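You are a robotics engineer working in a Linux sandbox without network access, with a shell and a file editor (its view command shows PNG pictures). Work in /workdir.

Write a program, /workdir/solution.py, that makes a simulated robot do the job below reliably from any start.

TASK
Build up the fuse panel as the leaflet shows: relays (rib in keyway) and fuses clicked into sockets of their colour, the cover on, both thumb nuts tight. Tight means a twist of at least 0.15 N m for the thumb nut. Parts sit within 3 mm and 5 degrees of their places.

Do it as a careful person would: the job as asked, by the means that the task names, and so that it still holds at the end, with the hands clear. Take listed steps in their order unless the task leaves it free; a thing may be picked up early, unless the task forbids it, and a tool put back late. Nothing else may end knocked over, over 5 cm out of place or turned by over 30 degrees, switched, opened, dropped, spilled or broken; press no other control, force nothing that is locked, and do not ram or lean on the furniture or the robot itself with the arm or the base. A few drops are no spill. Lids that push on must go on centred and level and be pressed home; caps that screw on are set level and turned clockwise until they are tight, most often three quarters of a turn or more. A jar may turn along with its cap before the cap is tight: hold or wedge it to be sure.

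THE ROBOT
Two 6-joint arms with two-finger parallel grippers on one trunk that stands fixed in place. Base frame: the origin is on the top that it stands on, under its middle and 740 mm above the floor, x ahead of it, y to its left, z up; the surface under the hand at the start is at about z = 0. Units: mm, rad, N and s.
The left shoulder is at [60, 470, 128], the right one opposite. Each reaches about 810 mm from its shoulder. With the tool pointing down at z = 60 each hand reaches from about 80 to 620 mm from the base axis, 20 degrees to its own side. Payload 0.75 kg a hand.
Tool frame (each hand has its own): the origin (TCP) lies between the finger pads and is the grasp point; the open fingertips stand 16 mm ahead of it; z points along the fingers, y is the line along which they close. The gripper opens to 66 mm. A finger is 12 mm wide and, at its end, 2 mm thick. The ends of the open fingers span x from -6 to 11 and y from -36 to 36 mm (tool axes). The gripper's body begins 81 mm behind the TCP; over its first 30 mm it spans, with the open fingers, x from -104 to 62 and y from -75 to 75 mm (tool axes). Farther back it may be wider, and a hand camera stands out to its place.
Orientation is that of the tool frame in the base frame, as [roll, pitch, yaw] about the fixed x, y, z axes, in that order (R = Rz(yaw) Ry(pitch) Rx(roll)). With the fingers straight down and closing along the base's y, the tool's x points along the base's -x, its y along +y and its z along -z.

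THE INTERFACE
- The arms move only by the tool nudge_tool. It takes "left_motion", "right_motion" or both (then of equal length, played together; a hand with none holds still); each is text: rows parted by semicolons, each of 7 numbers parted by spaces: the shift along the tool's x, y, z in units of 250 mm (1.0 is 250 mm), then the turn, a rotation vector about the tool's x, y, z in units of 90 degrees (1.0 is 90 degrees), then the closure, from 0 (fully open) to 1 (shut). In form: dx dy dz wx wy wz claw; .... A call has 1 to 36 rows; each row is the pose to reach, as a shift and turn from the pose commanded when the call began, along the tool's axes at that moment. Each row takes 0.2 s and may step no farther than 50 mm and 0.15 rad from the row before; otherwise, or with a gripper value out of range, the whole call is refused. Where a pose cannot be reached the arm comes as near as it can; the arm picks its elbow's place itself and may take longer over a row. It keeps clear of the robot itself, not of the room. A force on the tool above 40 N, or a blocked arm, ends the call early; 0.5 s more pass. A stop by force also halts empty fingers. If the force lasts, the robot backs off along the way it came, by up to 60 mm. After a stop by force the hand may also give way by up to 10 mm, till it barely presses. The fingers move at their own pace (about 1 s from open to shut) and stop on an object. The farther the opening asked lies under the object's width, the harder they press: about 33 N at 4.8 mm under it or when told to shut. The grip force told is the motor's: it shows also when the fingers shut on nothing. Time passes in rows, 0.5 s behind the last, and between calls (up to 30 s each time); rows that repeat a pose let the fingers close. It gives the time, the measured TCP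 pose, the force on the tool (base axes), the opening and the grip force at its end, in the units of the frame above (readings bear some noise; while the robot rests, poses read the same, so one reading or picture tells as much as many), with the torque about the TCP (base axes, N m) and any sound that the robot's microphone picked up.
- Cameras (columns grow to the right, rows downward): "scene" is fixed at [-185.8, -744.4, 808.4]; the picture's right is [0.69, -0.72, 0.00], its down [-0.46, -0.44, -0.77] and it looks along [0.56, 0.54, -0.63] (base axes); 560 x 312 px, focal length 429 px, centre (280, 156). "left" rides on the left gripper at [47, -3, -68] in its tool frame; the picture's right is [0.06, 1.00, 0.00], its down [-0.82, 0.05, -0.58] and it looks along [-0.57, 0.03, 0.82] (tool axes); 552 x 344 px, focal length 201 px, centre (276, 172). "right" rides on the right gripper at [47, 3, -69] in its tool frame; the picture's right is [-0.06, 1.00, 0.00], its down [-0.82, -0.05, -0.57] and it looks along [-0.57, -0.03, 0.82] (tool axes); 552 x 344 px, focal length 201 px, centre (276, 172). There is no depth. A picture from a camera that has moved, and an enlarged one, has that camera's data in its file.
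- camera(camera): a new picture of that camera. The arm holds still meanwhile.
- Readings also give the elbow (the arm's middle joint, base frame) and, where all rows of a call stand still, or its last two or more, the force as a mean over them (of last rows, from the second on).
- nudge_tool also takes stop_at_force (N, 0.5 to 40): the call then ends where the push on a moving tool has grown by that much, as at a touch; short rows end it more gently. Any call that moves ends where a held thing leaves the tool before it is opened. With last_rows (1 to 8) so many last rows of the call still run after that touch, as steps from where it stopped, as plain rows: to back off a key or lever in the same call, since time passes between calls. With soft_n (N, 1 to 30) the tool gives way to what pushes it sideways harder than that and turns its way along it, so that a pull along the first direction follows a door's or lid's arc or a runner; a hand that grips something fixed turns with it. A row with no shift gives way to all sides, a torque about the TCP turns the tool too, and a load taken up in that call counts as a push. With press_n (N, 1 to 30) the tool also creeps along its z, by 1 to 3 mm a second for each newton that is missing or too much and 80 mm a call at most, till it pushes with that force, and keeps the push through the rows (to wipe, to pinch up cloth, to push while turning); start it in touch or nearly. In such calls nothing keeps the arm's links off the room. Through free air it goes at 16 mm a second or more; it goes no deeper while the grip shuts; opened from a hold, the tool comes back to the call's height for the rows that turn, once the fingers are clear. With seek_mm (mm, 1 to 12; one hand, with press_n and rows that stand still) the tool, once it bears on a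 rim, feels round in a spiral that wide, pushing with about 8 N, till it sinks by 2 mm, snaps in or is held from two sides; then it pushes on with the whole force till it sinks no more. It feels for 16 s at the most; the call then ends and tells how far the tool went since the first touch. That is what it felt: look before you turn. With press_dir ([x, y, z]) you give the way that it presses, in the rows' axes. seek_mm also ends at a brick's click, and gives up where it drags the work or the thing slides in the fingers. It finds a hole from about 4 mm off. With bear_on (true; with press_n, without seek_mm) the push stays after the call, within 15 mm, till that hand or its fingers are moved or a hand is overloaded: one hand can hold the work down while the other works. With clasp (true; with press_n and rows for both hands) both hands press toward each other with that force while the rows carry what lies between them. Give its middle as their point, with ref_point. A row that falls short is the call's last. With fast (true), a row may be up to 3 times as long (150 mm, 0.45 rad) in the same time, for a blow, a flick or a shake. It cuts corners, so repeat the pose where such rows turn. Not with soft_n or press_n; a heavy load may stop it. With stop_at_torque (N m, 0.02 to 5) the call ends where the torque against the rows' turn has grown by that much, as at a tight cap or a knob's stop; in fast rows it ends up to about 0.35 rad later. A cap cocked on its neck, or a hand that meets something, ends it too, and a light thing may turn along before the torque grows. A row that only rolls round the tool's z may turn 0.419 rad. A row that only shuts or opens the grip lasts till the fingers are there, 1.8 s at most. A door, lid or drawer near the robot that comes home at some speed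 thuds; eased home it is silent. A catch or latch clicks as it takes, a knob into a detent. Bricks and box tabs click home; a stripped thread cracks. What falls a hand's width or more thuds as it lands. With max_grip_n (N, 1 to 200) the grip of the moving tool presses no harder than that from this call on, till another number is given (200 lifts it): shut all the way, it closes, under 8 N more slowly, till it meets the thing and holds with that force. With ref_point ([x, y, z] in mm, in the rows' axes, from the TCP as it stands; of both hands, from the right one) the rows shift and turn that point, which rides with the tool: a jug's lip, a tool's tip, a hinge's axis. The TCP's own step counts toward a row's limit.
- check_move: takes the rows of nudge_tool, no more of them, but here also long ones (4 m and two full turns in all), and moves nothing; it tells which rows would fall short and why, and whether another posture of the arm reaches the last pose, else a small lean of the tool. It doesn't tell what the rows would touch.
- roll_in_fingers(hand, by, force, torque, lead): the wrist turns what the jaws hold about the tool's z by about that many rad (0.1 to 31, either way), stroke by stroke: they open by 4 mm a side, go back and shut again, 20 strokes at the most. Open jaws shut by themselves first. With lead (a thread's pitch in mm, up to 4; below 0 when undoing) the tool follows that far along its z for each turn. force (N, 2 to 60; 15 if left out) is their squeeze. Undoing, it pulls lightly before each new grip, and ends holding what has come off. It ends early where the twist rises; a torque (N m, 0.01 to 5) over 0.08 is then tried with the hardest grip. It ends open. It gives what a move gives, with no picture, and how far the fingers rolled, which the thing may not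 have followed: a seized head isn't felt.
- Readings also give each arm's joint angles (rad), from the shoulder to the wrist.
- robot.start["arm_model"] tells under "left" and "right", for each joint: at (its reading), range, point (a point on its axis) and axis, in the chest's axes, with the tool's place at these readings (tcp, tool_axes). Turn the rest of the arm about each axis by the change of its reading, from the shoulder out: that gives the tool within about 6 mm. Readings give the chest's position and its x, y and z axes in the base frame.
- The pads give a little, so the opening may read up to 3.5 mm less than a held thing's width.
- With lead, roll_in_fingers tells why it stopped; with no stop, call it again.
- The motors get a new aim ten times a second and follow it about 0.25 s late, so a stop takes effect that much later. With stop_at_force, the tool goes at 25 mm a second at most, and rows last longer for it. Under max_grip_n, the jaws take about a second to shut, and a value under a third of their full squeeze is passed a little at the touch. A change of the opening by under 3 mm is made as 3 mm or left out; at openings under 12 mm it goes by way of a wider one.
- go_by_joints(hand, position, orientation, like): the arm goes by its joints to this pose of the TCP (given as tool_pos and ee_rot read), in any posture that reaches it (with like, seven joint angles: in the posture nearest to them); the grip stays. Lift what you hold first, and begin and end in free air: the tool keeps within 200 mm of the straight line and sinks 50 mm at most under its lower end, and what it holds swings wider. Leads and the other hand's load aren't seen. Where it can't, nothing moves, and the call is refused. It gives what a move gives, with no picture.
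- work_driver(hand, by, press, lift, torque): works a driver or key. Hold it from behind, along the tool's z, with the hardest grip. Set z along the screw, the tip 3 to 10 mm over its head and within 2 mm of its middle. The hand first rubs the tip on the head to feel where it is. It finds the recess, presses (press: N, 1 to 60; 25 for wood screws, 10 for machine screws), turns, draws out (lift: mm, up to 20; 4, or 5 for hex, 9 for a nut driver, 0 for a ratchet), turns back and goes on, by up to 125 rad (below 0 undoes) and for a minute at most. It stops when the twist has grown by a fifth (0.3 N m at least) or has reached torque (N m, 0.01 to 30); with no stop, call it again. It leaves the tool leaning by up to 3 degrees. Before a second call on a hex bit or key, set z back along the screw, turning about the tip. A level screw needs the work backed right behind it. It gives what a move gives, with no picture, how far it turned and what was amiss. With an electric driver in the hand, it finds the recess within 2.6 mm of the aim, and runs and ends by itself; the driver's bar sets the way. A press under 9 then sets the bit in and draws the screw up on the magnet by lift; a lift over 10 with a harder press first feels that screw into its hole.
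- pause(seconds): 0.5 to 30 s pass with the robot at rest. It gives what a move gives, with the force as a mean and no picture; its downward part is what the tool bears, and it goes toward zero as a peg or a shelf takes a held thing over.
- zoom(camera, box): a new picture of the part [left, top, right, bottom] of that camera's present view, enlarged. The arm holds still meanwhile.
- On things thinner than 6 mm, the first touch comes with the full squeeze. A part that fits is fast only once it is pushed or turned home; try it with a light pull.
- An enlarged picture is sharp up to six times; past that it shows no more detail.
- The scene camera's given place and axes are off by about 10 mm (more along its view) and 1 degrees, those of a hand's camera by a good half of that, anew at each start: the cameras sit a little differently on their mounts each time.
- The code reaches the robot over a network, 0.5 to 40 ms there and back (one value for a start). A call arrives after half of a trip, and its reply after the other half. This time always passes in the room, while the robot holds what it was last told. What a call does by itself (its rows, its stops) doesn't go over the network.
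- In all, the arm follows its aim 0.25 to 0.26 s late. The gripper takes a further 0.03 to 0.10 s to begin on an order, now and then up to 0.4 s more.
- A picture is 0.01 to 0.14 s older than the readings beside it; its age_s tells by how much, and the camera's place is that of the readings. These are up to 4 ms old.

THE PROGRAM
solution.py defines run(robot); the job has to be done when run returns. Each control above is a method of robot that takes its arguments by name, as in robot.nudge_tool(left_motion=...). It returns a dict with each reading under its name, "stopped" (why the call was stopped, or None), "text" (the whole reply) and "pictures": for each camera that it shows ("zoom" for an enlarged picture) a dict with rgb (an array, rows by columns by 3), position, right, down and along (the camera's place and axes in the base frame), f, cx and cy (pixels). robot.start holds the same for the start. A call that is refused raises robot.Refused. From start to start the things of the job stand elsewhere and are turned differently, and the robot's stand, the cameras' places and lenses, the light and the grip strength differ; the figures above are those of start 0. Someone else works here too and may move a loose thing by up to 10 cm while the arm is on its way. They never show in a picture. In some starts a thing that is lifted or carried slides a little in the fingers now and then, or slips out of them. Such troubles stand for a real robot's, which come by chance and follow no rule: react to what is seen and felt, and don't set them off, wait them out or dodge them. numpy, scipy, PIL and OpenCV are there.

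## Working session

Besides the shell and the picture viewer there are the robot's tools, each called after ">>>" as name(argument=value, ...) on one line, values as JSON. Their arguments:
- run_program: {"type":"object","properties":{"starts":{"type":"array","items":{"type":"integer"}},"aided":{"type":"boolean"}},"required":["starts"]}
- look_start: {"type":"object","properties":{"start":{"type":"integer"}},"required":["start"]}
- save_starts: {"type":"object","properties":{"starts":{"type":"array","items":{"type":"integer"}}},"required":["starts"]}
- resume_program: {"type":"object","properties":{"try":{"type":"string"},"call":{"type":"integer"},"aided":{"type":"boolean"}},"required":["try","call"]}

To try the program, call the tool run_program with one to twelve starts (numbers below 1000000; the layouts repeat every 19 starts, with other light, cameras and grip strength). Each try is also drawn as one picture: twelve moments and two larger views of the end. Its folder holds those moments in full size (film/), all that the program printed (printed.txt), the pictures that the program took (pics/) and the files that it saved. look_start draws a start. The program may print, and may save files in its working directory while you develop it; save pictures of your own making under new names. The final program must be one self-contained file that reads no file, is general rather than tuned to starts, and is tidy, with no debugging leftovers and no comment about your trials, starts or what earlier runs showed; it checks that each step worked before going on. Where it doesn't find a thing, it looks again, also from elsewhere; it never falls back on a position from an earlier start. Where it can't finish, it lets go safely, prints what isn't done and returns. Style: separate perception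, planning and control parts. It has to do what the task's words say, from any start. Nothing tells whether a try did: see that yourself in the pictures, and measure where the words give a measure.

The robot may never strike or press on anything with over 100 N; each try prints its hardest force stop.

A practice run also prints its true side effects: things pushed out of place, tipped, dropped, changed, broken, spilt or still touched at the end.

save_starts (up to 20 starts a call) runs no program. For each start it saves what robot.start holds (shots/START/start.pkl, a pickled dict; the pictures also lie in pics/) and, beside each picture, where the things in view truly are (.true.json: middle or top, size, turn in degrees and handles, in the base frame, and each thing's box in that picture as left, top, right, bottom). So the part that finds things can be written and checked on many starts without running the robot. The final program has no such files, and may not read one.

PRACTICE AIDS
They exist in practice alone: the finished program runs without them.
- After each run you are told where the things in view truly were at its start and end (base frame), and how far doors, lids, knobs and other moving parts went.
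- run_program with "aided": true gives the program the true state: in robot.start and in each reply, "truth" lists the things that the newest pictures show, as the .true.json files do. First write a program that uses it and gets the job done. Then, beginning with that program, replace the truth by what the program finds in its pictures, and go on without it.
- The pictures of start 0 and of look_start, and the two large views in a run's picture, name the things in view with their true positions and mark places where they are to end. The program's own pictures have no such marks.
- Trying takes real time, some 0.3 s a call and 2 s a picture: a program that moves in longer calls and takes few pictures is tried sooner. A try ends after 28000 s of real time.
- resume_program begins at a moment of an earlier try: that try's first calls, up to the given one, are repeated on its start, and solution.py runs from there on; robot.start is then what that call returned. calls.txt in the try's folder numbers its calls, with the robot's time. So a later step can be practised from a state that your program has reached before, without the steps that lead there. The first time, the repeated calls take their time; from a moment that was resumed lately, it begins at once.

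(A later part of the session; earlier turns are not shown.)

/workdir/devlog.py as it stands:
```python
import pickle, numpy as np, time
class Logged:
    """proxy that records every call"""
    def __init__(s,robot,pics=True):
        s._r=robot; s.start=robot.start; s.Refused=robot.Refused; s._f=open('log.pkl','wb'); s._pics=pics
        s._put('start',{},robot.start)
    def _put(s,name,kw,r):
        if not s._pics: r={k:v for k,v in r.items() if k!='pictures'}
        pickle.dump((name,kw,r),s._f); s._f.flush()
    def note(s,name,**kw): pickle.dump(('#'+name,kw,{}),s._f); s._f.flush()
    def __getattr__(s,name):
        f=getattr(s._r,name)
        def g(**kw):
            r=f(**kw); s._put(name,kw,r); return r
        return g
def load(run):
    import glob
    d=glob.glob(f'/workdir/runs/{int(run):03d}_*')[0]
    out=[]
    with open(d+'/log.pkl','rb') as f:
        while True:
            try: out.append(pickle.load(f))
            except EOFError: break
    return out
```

>>> run_program(starts=[0])

```text
start 0: the program ran to its end; ended at 93 s after 79 calls; force stops 0; side effects: none; picture: runs/013_start0/film.png
truly, at the start (base frame, mm): panel cover middle [345.0, -480.0, 29.0], turned 135.0 degrees; blue relay middle [440.0, 61.0, 14.0], turned -157.0 degrees; white relay middle [333.0, 409.0, 14.0], turned -95.0 degrees; purple relay middle [432.0, 435.0, 14.0], turned 84.0 degrees; white relay middle [546.0, 190.0, 14.0], turned -4.0 degrees; blue relay middle [569.0, 351.0, 14.0], turned 121.0 degrees; yellow blade fuse middle [421.0, 130.0, 5.0], turned 63.0 degrees; red blade fuse middle [489.0, 251.0, 5.0], turned -48.0 degrees; yellow blade fuse middle [168.0, -71.0, 5.0], turned -118.0 degrees; orange blade fuse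 middle [402.0, -1.0, 5.0], turned -36.0 degrees; blue blade fuse middle [124.0, 177.0, 5.0], turned 108.0 degrees; orange blade fuse middle [407.0, -103.0, 5.0], turned -48.0 degrees; blue blade fuse middle [268.0, 113.0, 9.0], turned -178.0 degrees; yellow blade fuse middle [162.0, 84.0, 5.0], turned 104.0 degrees; green blade fuse middle [162.0, 301.0, 5.0], turned 10.0 degrees; red blade fuse middle [108.0, -37.0, 5.0], turned 121.0 degrees
truly, at the end (base frame, mm): panel cover middle [345.0, -480.0, 29.0], turned 135.0 degrees; blue relay middle [440.0, 61.0, 14.0], turned -157.0 degrees; white relay middle [333.0, 409.0, 14.0], turned -95.0 degrees; purple relay middle [432.0, 435.0, 14.0], turned 84.0 degrees; white relay middle [546.0, 190.0, 14.0], turned -4.0 degrees; blue relay middle [569.0, 351.0, 14.0], turned 121.0 degrees; green blade fuse middle [462.0, -21.0, 5.0], turned -45.0 degrees; yellow blade fuse middle [421.0, 130.0, 5.0], turned 63.0 degrees; red blade fuse middle [489.0, 251.0, 5.0], turned -48.0 degrees; yellow blade fuse middle [168.0, -71.0, 5.0], turned -118.0 degrees; orange blade fuse middle [402.0, -1.0, 5.0], turned -36.0 degrees; blue blade fuse middle [124.0, 177.0, 5.0], turned 108.0 degrees; orange blade fuse middle [407.0, -103.0, 5.0], turned -48.0 degrees; blue blade fuse middle [268.0, 113.0, 9.0], turned -178.0 degrees; yellow blade fuse middle [162.0, 84.0, 5.0], turned 104.0 degrees; green blade fuse middle [162.0, 301.0, 5.0], turned 10.0 degrees
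STATE cal0 t 93.2
```

View /workdir/tmp/g.png

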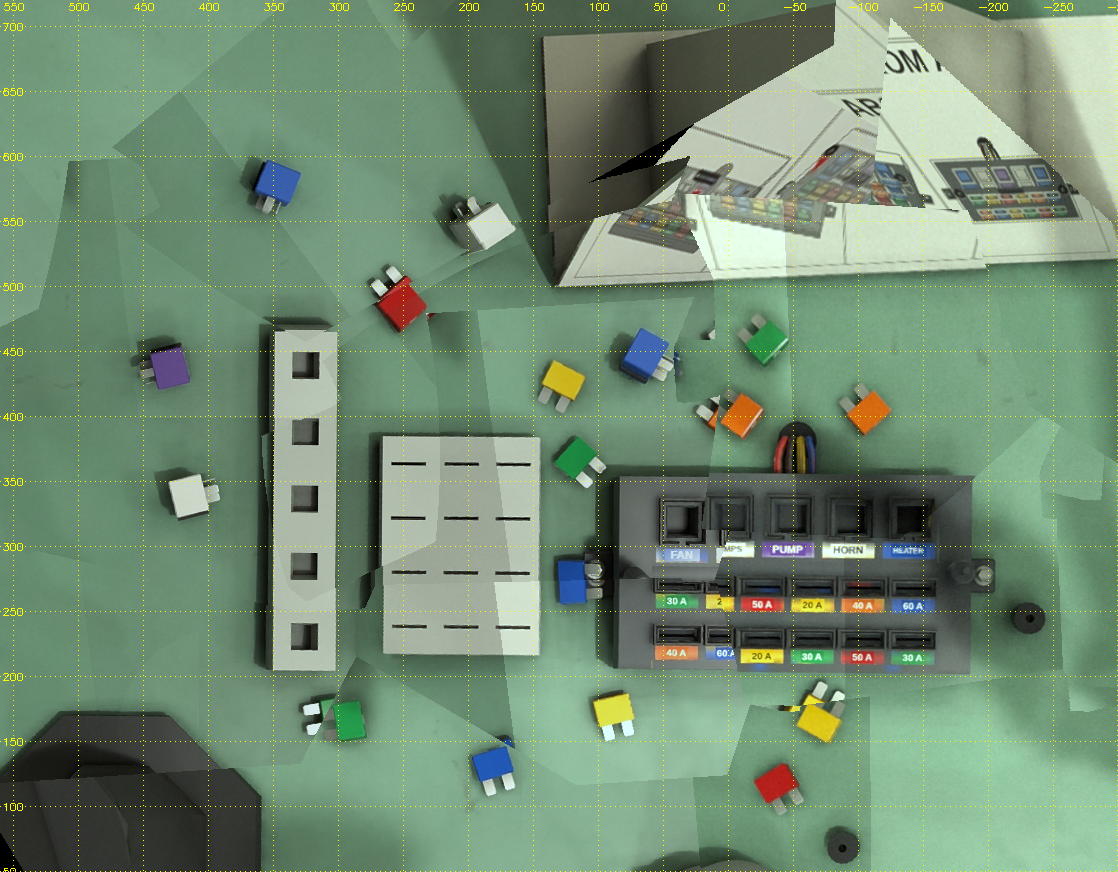

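```bash
cd /workdir; ls; wc -l src/*.py dev.py devlog.py
```

```text
__pycache__
build.py
dev.py
devlog.py
explib.py
fp.py
grid.py
kin.py
old
pics
rect.py
runs
shots
solution.py
src
start0
t1.py
t2.py
tmp
vis0.py
  119 src/1_geometry.py
  161 src/2_shapes.py
  187 src/3_control.py
  421 src/4_perception.py
   12 src/5_scene.py
  116 src/6_planning.py
  133 src/7_moves.py
  102 src/8_job.py
   73 dev.py
   24 devlog.py
 1348 total
```

```bash
cd /workdir; cat src/1_geometry.py src/2_shapes.py src/3_control.py
```

```text
"""Builds up the fuse panel: relays, fuses, cover and thumb nuts.

The file has five parts: geometry, the shapes of the things, control of one arm,
perception, planning, and the job that ties them together. Units: mm, rad, N.
"""
import copy
import itertools

import cv2
import numpy as np
from scipy.optimize import least_squares
from scipy.spatial.transform import Rotation


# ======================================================================================
# Geometry and kinematics
# ======================================================================================

X, Y, Z = np.eye(3)
DOWN = np.diag([-1.0, 1.0, -1.0])
deg = np.radians


def rot(axis, angle):
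    return cv2.Rodrigues(np.asarray(axis, float) * angle)[0]


def frame(R=None, p=None):
    T = np.eye(4)
    if R is not None:
        T[:3, :3] = R
    if p is not None:
        T[:3, 3] = p
    return T


def inv(T):
    return frame(T[:3, :3].T, -T[:3, :3].T @ T[:3, 3])


def apply(T, points):
    return np.asarray(points) @ T[:3, :3].T + T[:3, 3]


def shifted(T, by):
    return frame(T[:3, :3], T[:3, 3] + by)


def twist(v):
    """Pose from a shift and a rotation vector."""
    return frame(rot(v[3:], 1.0), v[:3])


def rotvec(R):
    return Rotation.from_matrix(R).as_rotvec()


def untwist(T):
    return np.r_[T[:3, 3], rotvec(T[:3, :3])]


def between(A, B, share):
    turn = rotvec(A[:3, :3].T @ B[:3, :3])
    return frame(A[:3, :3] @ rot(turn, share), A[:3, 3] + share * (B[:3, 3] - A[:3, 3]))


def norm(v):
    return np.linalg.norm(v, axis=-1)


def gap(A, B):
    """Distance and angle between two poses."""
    cosine = (np.trace(A[:3, :3].T @ B[:3, :3]) - 1) / 2
    return norm(A[:3, 3] - B[:3, 3]), np.arccos(np.clip(cosine, -1, 1))


class Chain:
    """Kinematics of one arm: waist, shoulder, elbow, forearm roll, wrist pitch, wrist roll."""

    UPPER, BEND, FORE, HAND = 305.9, 0.196, 300.0, 199.75
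    LOW = np.array([-2.9, -1.7, 0.36, -2.9, 0.2, -2.93])
    HIGH = np.array([2.9, 1.17, 2.65, 2.9, 2.1, 2.93])

    def __init__(self, shoulder):
        self.shoulder = np.array(shoulder, float)

    def links(self, q):
        """A point on each joint's axis, the axes, and the tool's pose."""
        waist = rot(Z, q[0])
        elbow = self.shoulder + waist @ rot(Y, q[1] + self.BEND)[:, 2] * self.UPPER
        fore = waist @ rot(Y, q[1] + q[2])
        wrist = elbow + fore[:, 2] * self.FORE
        rolled = fore @ rot(Z, q[3])
        R = rolled @ rot(Y, q[4]) @ rot(Z, q[5])
        points = np.array([self.shoulder, self.shoulder, elbow, wrist, wrist, wrist])
        axes = np.array([Z, waist[:, 1], waist[:, 1], fore[:, 2], rolled[:, 1], R[:, 2]])
        return points, axes, frame(R, wrist + R[:, 2] * self.HAND)

    def tool(self, q):
        return self.links(q)[2]

    def jacobian(self, q):
        points, axes, T = self.links(q)
        return np.c_[np.cross(axes, T[:3, 3] - points), axes].T

    def joints(self, T):
        """The elbow-up solution; a pose out of reach gives a stretched arm."""
        w = T[:3, 3] - T[:3, 2] * self.HAND - self.shoulder
        a, b = self.UPPER, self.FORE
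        elbow = np.arccos(np.clip((w @ w - a * a - b * b) / (2 * a * b), -1, 1))
        upper = np.arctan2(np.hypot(w[0], w[1]), w[2]) - np.arctan2(b * np.sin(elbow), a + b * np.cos(elbow))
        waist = np.arctan2(w[1], w[0])
        M = (rot(Z, waist) @ rot(Y, upper + elbow)).T @ T[:3, :3]
        return np.array([waist, upper - self.BEND, elbow + self.BEND, np.arctan2(M[1, 2], M[0, 2]),
                         np.arccos(np.clip(M[2, 2], -1, 1)), np.arctan2(M[2, 1], -M[2, 0])])

    def slack(self, q):
        """How far the nearest joint is from the end of its usable range."""
        return min((q - self.LOW).min(), (self.HIGH - q).min())


# ======================================================================================
# Shapes of the things
# ======================================================================================

# The panel's frame lies in the middle of its top face, x toward the relays, y to the left.
PANEL_HEIGHT = 34.0
PANEL_HALF = np.array([74.0, 135.0])
STUDS = np.array([[0.0, -124.6, 0.0], [0.0, 124.6, 0.0]])
POST_HEIGHT, STUD_HEIGHT = 30.0, 42.0

# Rows in the leaflet's order: kind, x of the sockets, x of the labels, pitch, label size, colours.
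ROWS = (
    ("relay", 41.3, 16.83, 44.4, (11.22, 38.3), ("blue", "white", "purple", "white", "blue")),
    ("fuse", -10.4, -23.84, 37.0, (10.3, 31.5), ("blue", "orange", "yellow", "red", "yellow", "green")),
    ("fuse", -48.5, -61.96, 37.0, (10.3, 31.5), ("green", "red", "green", "yellow", "blue", "orange")),
)

# Shares of red, green and blue of the table top and of grey things in a balanced picture.
TABLE_SHARES, GREY_SHARES = np.float32([0.29, 0.395, 0.315]), np.float32([0.33, 0.35, 0.32])
# Hue (degrees), the saturation from which a pixel counts, and the tolerance of the hue (degrees).
HUES = {"blue": (-107, 0.11, 20), "purple": (-66, 0.07, 20), "yellow": (81, 0.13, 15), "orange": (53, 0.14, 13),
        "red": (29, 0.16, 13), "green": (171, 0.15, 25)}


class Box:
    def __init__(self, low, high, pose=np.eye(4)):
        low, high = np.array(low, float), np.array(high, float)
        self.pose = pose @ frame(p=(low + high) / 2)
        self.half = (high - low) / 2

    def at(self, pose):
        return Box(-self.half, self.half, pose @ self.pose)

    def corners(self, grown=0.0):
        return apply(self.pose, np.array(list(itertools.product((-1, 1), repeat=3))) * (self.half + grown))

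    def skin(self, step):
        """Points all over the surface."""
        axes = [np.linspace(-h, h, int(np.ceil(2 * h / step)) + 1) for h in self.half]
        points = np.stack(np.meshgrid(*axes), -1).reshape(-1, 3)
        return apply(self.pose, points[(abs(points) >= self.half - 1e-6).any(1)])


def bevelled(size, bevel):
    """Corners of a box with broken edges."""
    corners = np.array(list(itertools.product((-1, 1), repeat=3)))
    return np.vstack([corners * (np.array(size) / 2 - bevel * (1 - axis)) for axis in np.eye(3)])


def cylinder(radius, low, high):
    turn = np.arange(24) * np.pi / 12
    return np.array([[radius * np.cos(a), radius * np.sin(a), z] for z in (low, high) for a in turn])


class Kind:
    """The shape of a kind of thing: a convex body around its frame's origin, and trimmings on it.

    trimmings are (box, look, outward direction); rests are (turn, height, usual) for each way it can lie;
    the thing looks the same again after a turn of `period` about its own z.
    """

    def __init__(self, name, body, trimmings, rests, period):
        self.name, self.body, self.trimmings, self.rests, self.period = name, body, trimmings, rests, period
        self.size = np.ptp(body, axis=0)
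        self.boxes = [Box(body.min(0), body.max(0))] + [box for box, _, _ in trimmings]
        self.radius = max(norm(box.corners()).max() for box in self.boxes)


RACK_HEIGHT = 21.0
UP, OVER = np.eye(3), rot(X, np.pi)

# A part's z points away from its blades; a relay's x points to its rib.
FUSE = Kind("fuse", bevelled((9, 29, 21), 0.5),
            [(Box((-0.5, y - 4.2, -23.5), (0.5, y + 4.2, -10.5)), "metal", -Z) for y in (-8.2, 8.2)],
            [(rot(Y, np.pi / 2), 4.5, True), (UP, RACK_HEIGHT + 10.5, False), (rot(X, np.pi / 2), 14.5, False),
             (OVER, 10.5, False)], np.pi)
RELAY = Kind("relay", bevelled((28, 28, 24), 0.6),
             [(Box((-4, -8.5, -24), (7, 8.5, -12)), "metal", -Z), (Box((14, -2, -12), (17, 2, 11)), "dark", X)],
             [(rot(X, np.pi / 2), 14, True), (rot(X, -np.pi / 2), 14, True), (rot(Y, -np.pi / 2), 14, False),
              (rot(Y, np.pi / 2), 16, False), (UP, 24, False), (UP, RACK_HEIGHT + 12, False), (OVER, 12, False)],
             2 * np.pi)
KINDS = {"fuse": FUSE, "relay": RELAY}


class Thing:
    def __init__(self, kind, colour, pose, score=0.0):
        self.kind, self.colour, self.pose, self.score = kind, colour, pose, score

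    @property
    def place(self):
        return self.pose[:3, 3]

    def boxes(self):
        return [box.at(self.pose) for box in self.kind.boxes]

    def __str__(self):
        return f"{self.colour} {self.kind.name}"


class Socket:
    def __init__(self, row, index):
        kind, x, label_x, pitch, label_size, colours = ROWS[row]
        self.kind, self.row, self.index, self.colour = KINDS[kind], row, index, colours[index]
        y = (index - (len(colours) - 1) / 2) * pitch
        self.place = np.array([x, y, 0.0])
        self.label = np.array([label_x, y, 0.0])
        self.label_half = np.array(label_size) / 2
        self.filled = False

    def seats(self, panel):
        """The poses in which a part sits in this socket."""
        turns = (np.pi,) if self.kind is RELAY else (np.pi, 0)
        return [panel @ frame(rot(Z, turn), self.place + self.kind.size[2] / 2 * Z) for turn in turns]

    def __str__(self):
        return f"{self.colour} {self.kind.name} in row {self.row + 1}, place {self.index + 1}"


def all_sockets():
    return [Socket(row, index) for row in range(len(ROWS)) for index in range(len(ROWS[row][-1]))]


def finger_sections(width):
    """Corners of one finger's cross-sections, from the tip back, in the tool's frame."""
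    sections = []
    for back in (0, 3, 6, 10, 14, 19, 25, 32, 40, 50, 60, 71, 84, 97):
        low, high = max(-2.5 - 0.42 * back, -29), min(8.5 + 0.21 * back, 29)
        inner, outer = width / 2 + 0.1 * back, width / 2 + min(2.2 + 0.42 * back, 38)
        sections.append([[x, y, 16 - back] for x in (low, (low + high) / 2, high) for y in (inner, outer)])
    return np.array(sections)


HAND_BODY = (Box((-22, -75, -110), (22, 75, -81)), Box((35, -12, -105), (65, 12, -80)),
             Box((-110, -22, -150), (-55, 22, -98)), Box((-55, -38, -200), (35, 38, -110)))
HAND_SKIN = np.vstack([box.skin(16) for box in HAND_BODY])


def hand_points(width, load=None):
    """Points on the gripper and on the box it carries, each with the room it should keep from other things."""
    finger = finger_sections(width).reshape(-1, 3)
    points = np.vstack([finger, finger * [1, -1, 1], HAND_SKIN] + ([] if load is None else [load.skin(20)]))
    return points, np.clip((16 - points[:, 2]) * 0.04, 0, 4)


PANEL_BOXES = [Box((-74, -135, -PANEL_HEIGHT), (74, 135, 4.5)), Box((74, -17, -PANEL_HEIGHT), (112, 17, -4))]
PANEL_BOXES += [Box((-7, -7, 0), (7, 7, POST_HEIGHT), frame(p=stud)) for stud in STUDS]
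PANEL_BOXES += [Box((-3.5, -3.5, 0), (3.5, 3.5, STUD_HEIGHT), frame(p=stud)) for stud in STUDS]
PANEL_BOXES += [Box((-13, -12, -PANEL_HEIGHT), (13, 12, 12 - PANEL_HEIGHT), frame(p=[0, y, 0])) for y in (-146, 146)]


def robot_boxes():
    """The camera mast at the origin and the arms' bases."""
    lean = frame(rot(Y, deg(-20)), [0, 0, 60])
    boxes = [Box((-48, -48, 0), (48, 48, 75)), Box((-28, -28, 0), (28, 28, 700), lean)]
    for y in (-470, 470):
        for turn in (0, np.pi / 4):
            boxes.append(Box((-102, -102, 0), (102, 102, 25), frame(rot(Z, turn), [60, y, 0])))
            boxes.append(Box((-72, -72, 0), (72, 72, 160), frame(rot(Z, turn), [60, y, 0])))
    return boxes


# ======================================================================================
# Control
# ======================================================================================

class Trouble(Exception):
    """A step did not work out; the caller may look again and retry."""


class Arm:
    """One arm with its gripper and camera.

    Poses and joint angles are true ones: readings plus the calibrated offsets. The motors
    are aimed beyond the wanted angles to make up for sag and friction.
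    """

    STIFFNESS = np.array([43.0, 265.0, 227.0, 78.0, 37.0, 10.4])
    CLOSE_ENOUGH = np.array([0.7, 0.8, 1.0, 2.0, 2.0, 4.0]) / 1000
    FULL_WIDTH = 66.0

    def __init__(self, robot, side):
        self.robot, self.side = robot, side
        self.sign = 1 if side == "left" else -1
        self.reading = robot.start
        self.chain = Chain(np.array(self.reading["chest position"]) + [60, self.sign * 470, 0])
        self.home = np.array([self.sign * 0.25, -0.55, 1.75, 0.0, 1.7, 0.0])
        self.offsets = np.zeros(6)
        self.mount_error = np.zeros(6)
        self.mount = inv(self.read_pose()) @ camera_frame(robot.start["pictures"][side])
        self.gains = table_gains(robot.start["pictures"][side]["rgb"])
        self.lens = View(robot.start["pictures"][side], np.eye(4), self.gains)
        self.aim = self.read_joints()
        self.aim_known = False
        self.closure = 0.0
        self.heard = []

    # ---- readings

    def read_pose(self):
        R = Rotation.from_euler("xyz", self.reading[self.side + "_ee_rot"]).as_matrix()
        return frame(R, self.reading[self.side + "_tool_pos"])

    def read_joints(self):
        signs = [-self.sign, 1, 1, -self.sign, 1, -self.sign]
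        told = np.delete(self.reading[self.side + "_joint angles"], 2) * signs
        return (told + self.chain.joints(self.read_pose())) / 2

    @property
    def q(self):
        return self.read_joints() + self.offsets

    @property
    def pose(self):
        return self.chain.tool(self.q)

    @property
    def width(self):
        return self.reading[self.side + "_width"]

    @property
    def force(self):
        return np.array(self.reading[self.side + "_wrist_force"])

    def camera_pose(self, q):
        return self.chain.tool(q) @ self.mount @ twist(self.mount_error)

    def wait(self, seconds=0.5):
        self.reading = self.robot.pause(seconds=seconds)

    # ---- rows

    def play(self, q):
        """Per joint: the aim's lead that balances the arm's weight, and the friction's dead band."""
        lever = abs(np.sin(q[1] + self.chain.BEND)) * 5.2 + 3.4
        tilt = np.sin(q[3]) * np.sin(q[4]) * np.sin(q[1] + q[2])
        centre = np.array([0, -2.3 * lever, -9, 4 * tilt, 0, 0])
        band = np.array([2.5, 3.5 + lever, 7, 3, 3, 2])
        return centre / 1000, band / 1000

    def resync(self):
        """Give the motors an absolute aim where the arm stands, so that rows start from a known pose."""
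        q = self.read_joints()
        self.aim = q + self.play(q)[0]
        T = self.chain.tool(self.aim)
        self.reading = self.robot.go_by_joints(
            hand=self.side, position=T[:3, 3].tolist(), like=self.reading[self.side + "_joint angles"],
            orientation=Rotation.from_matrix(T[:3, :3]).as_euler("xyz").tolist())
        self.aim_known = True

    def send(self, aims, **options):
        """Play one row for each aim (joint angles as read). False if the robot ended the move early."""
        for first in range(0, len(aims), 36):
            batch = aims[first:first + 36]
            back = inv(self.chain.tool(self.aim))
            rows = [untwist(back @ self.chain.tool(q)) / ([250] * 3 + [np.pi / 2] * 3) for q in batch]
            text = ";".join(" ".join(f"{v:.6f}" for v in (*row, self.closure)) for row in rows)
            self.reading = self.robot.nudge_tool(**{self.side + "_motion": text}, **options)
            self.aim = batch[-1]
            self.heard += [line for line in self.reading["text"].lower().splitlines() if "sound" in line or "hear" in line]
            if self.reading["stopped"] or "as far as" in self.reading["text"]:
                q = self.read_joints()
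                self.aim, self.aim_known = q + self.play(q)[0], False
                return False
        return True

    def spread(self, aims, pace):
        """Fill in aims so that no row is longer than pace (mm) or turns too far."""
        rows, last = [], self.aim
        for q in aims:
            count = 1
            while True:
                steps = [last + (q - last) * k / count for k in range(count + 1)]
                poses = [self.chain.tool(s) for s in steps]
                worst = max(max(d / pace, a / min(0.14, pace / 100)) for d, a in map(gap, poses, poses[1:]))
                if worst <= 1:
                    break
                count = max(count + 1, int(count * worst))
            rows += steps[1:]
            last = q
        return rows

    # ---- moves

    def follow(self, path, pace=45.0):
        """Go through true joint angles, leading each joint by its play."""
        aims, last = [], self.q
        for q in path:
            centre, band = self.play(q)
            aims.append(q - self.offsets + centre + band * np.clip((q - last) / 0.002, -1, 1))
            last = q
        return self.send(self.spread(aims, pace))

    def line(self, goal, pace=20.0):
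        """Go straight to a pose."""
        start = self.pose
        length, angle = gap(start, goal)
        count = int(max(length / min(pace, 12), angle / 0.06)) + 1
        return self.follow([self.chain.joints(between(start, goal, (k + 1) / count)) for k in range(count)], pace)

    def correct(self, goal, gain=0.7):
        """One step of closed-loop control toward a nearby pose."""
        now = self.read_joints()
        error = self.chain.joints(goal) - self.q
        centre, band = self.play(now)
        way, lead = np.sign(error), self.aim - now
        edge = centre + way * band * 0.8
        lead = np.where(way * (lead - edge) > 0, lead, edge)
        aim = np.where(abs(error) > self.CLOSE_ENOUGH, now + lead + gain * error, self.aim)
        return self.send(self.spread([aim], 8.0))

    def settle(self, goal, within=0.8, tries=8):
        """Come to rest at a nearby pose in free air; returns the distance left."""
        for _ in range(tries):
            distance, angle = gap(self.pose, goal)
            if distance < within and angle < deg(within):
                break
            self.correct(goal)
        return gap(self.pose, goal)[0]

    def press(self, at, force, pace=4.0):
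        """Aim so that the tool, held up at the pose `at`, pushes with the given force vector."""
        q = self.chain.joints(at)
        torque = self.chain.jacobian(q)[:3].T @ np.asarray(force, float) / 1000
        return self.send(self.spread([q - self.offsets + self.play(q)[0] + torque / self.STIFFNESS], pace))

    def grip(self, width, **options):
        """Open or shut the fingers to a width; zero squeezes."""
        self.closure = float(np.clip(1 - width / self.FULL_WIDTH, 0, 1))
        self.send([self.aim] * 2, **options)
        return self.width

    # ---- camera

    def view(self, points=None, margin=0.0, hide_fingers=True):
        """A picture of the hand camera, enlarged to the given points plus a margin (mm) if there are any."""
        if points is None:
            picture = self.robot.camera(camera=self.side)["pictures"][self.side]
        else:
            box = self.lens.box_around(apply(inv(self.camera_pose(self.q)), points), margin)
            picture = self.robot.zoom(camera=self.side, box=box)["pictures"]["zoom"]
        read = self.chain.joints(camera_frame(picture) @ inv(self.mount))
        view = View(picture, self.camera_pose(read + self.offsets), self.gains)
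        view.read, view.tool, view.width = read, self.chain.tool(read + self.offsets), self.width
        if hide_fingers:
            view.hide_fingers()
        return view
```

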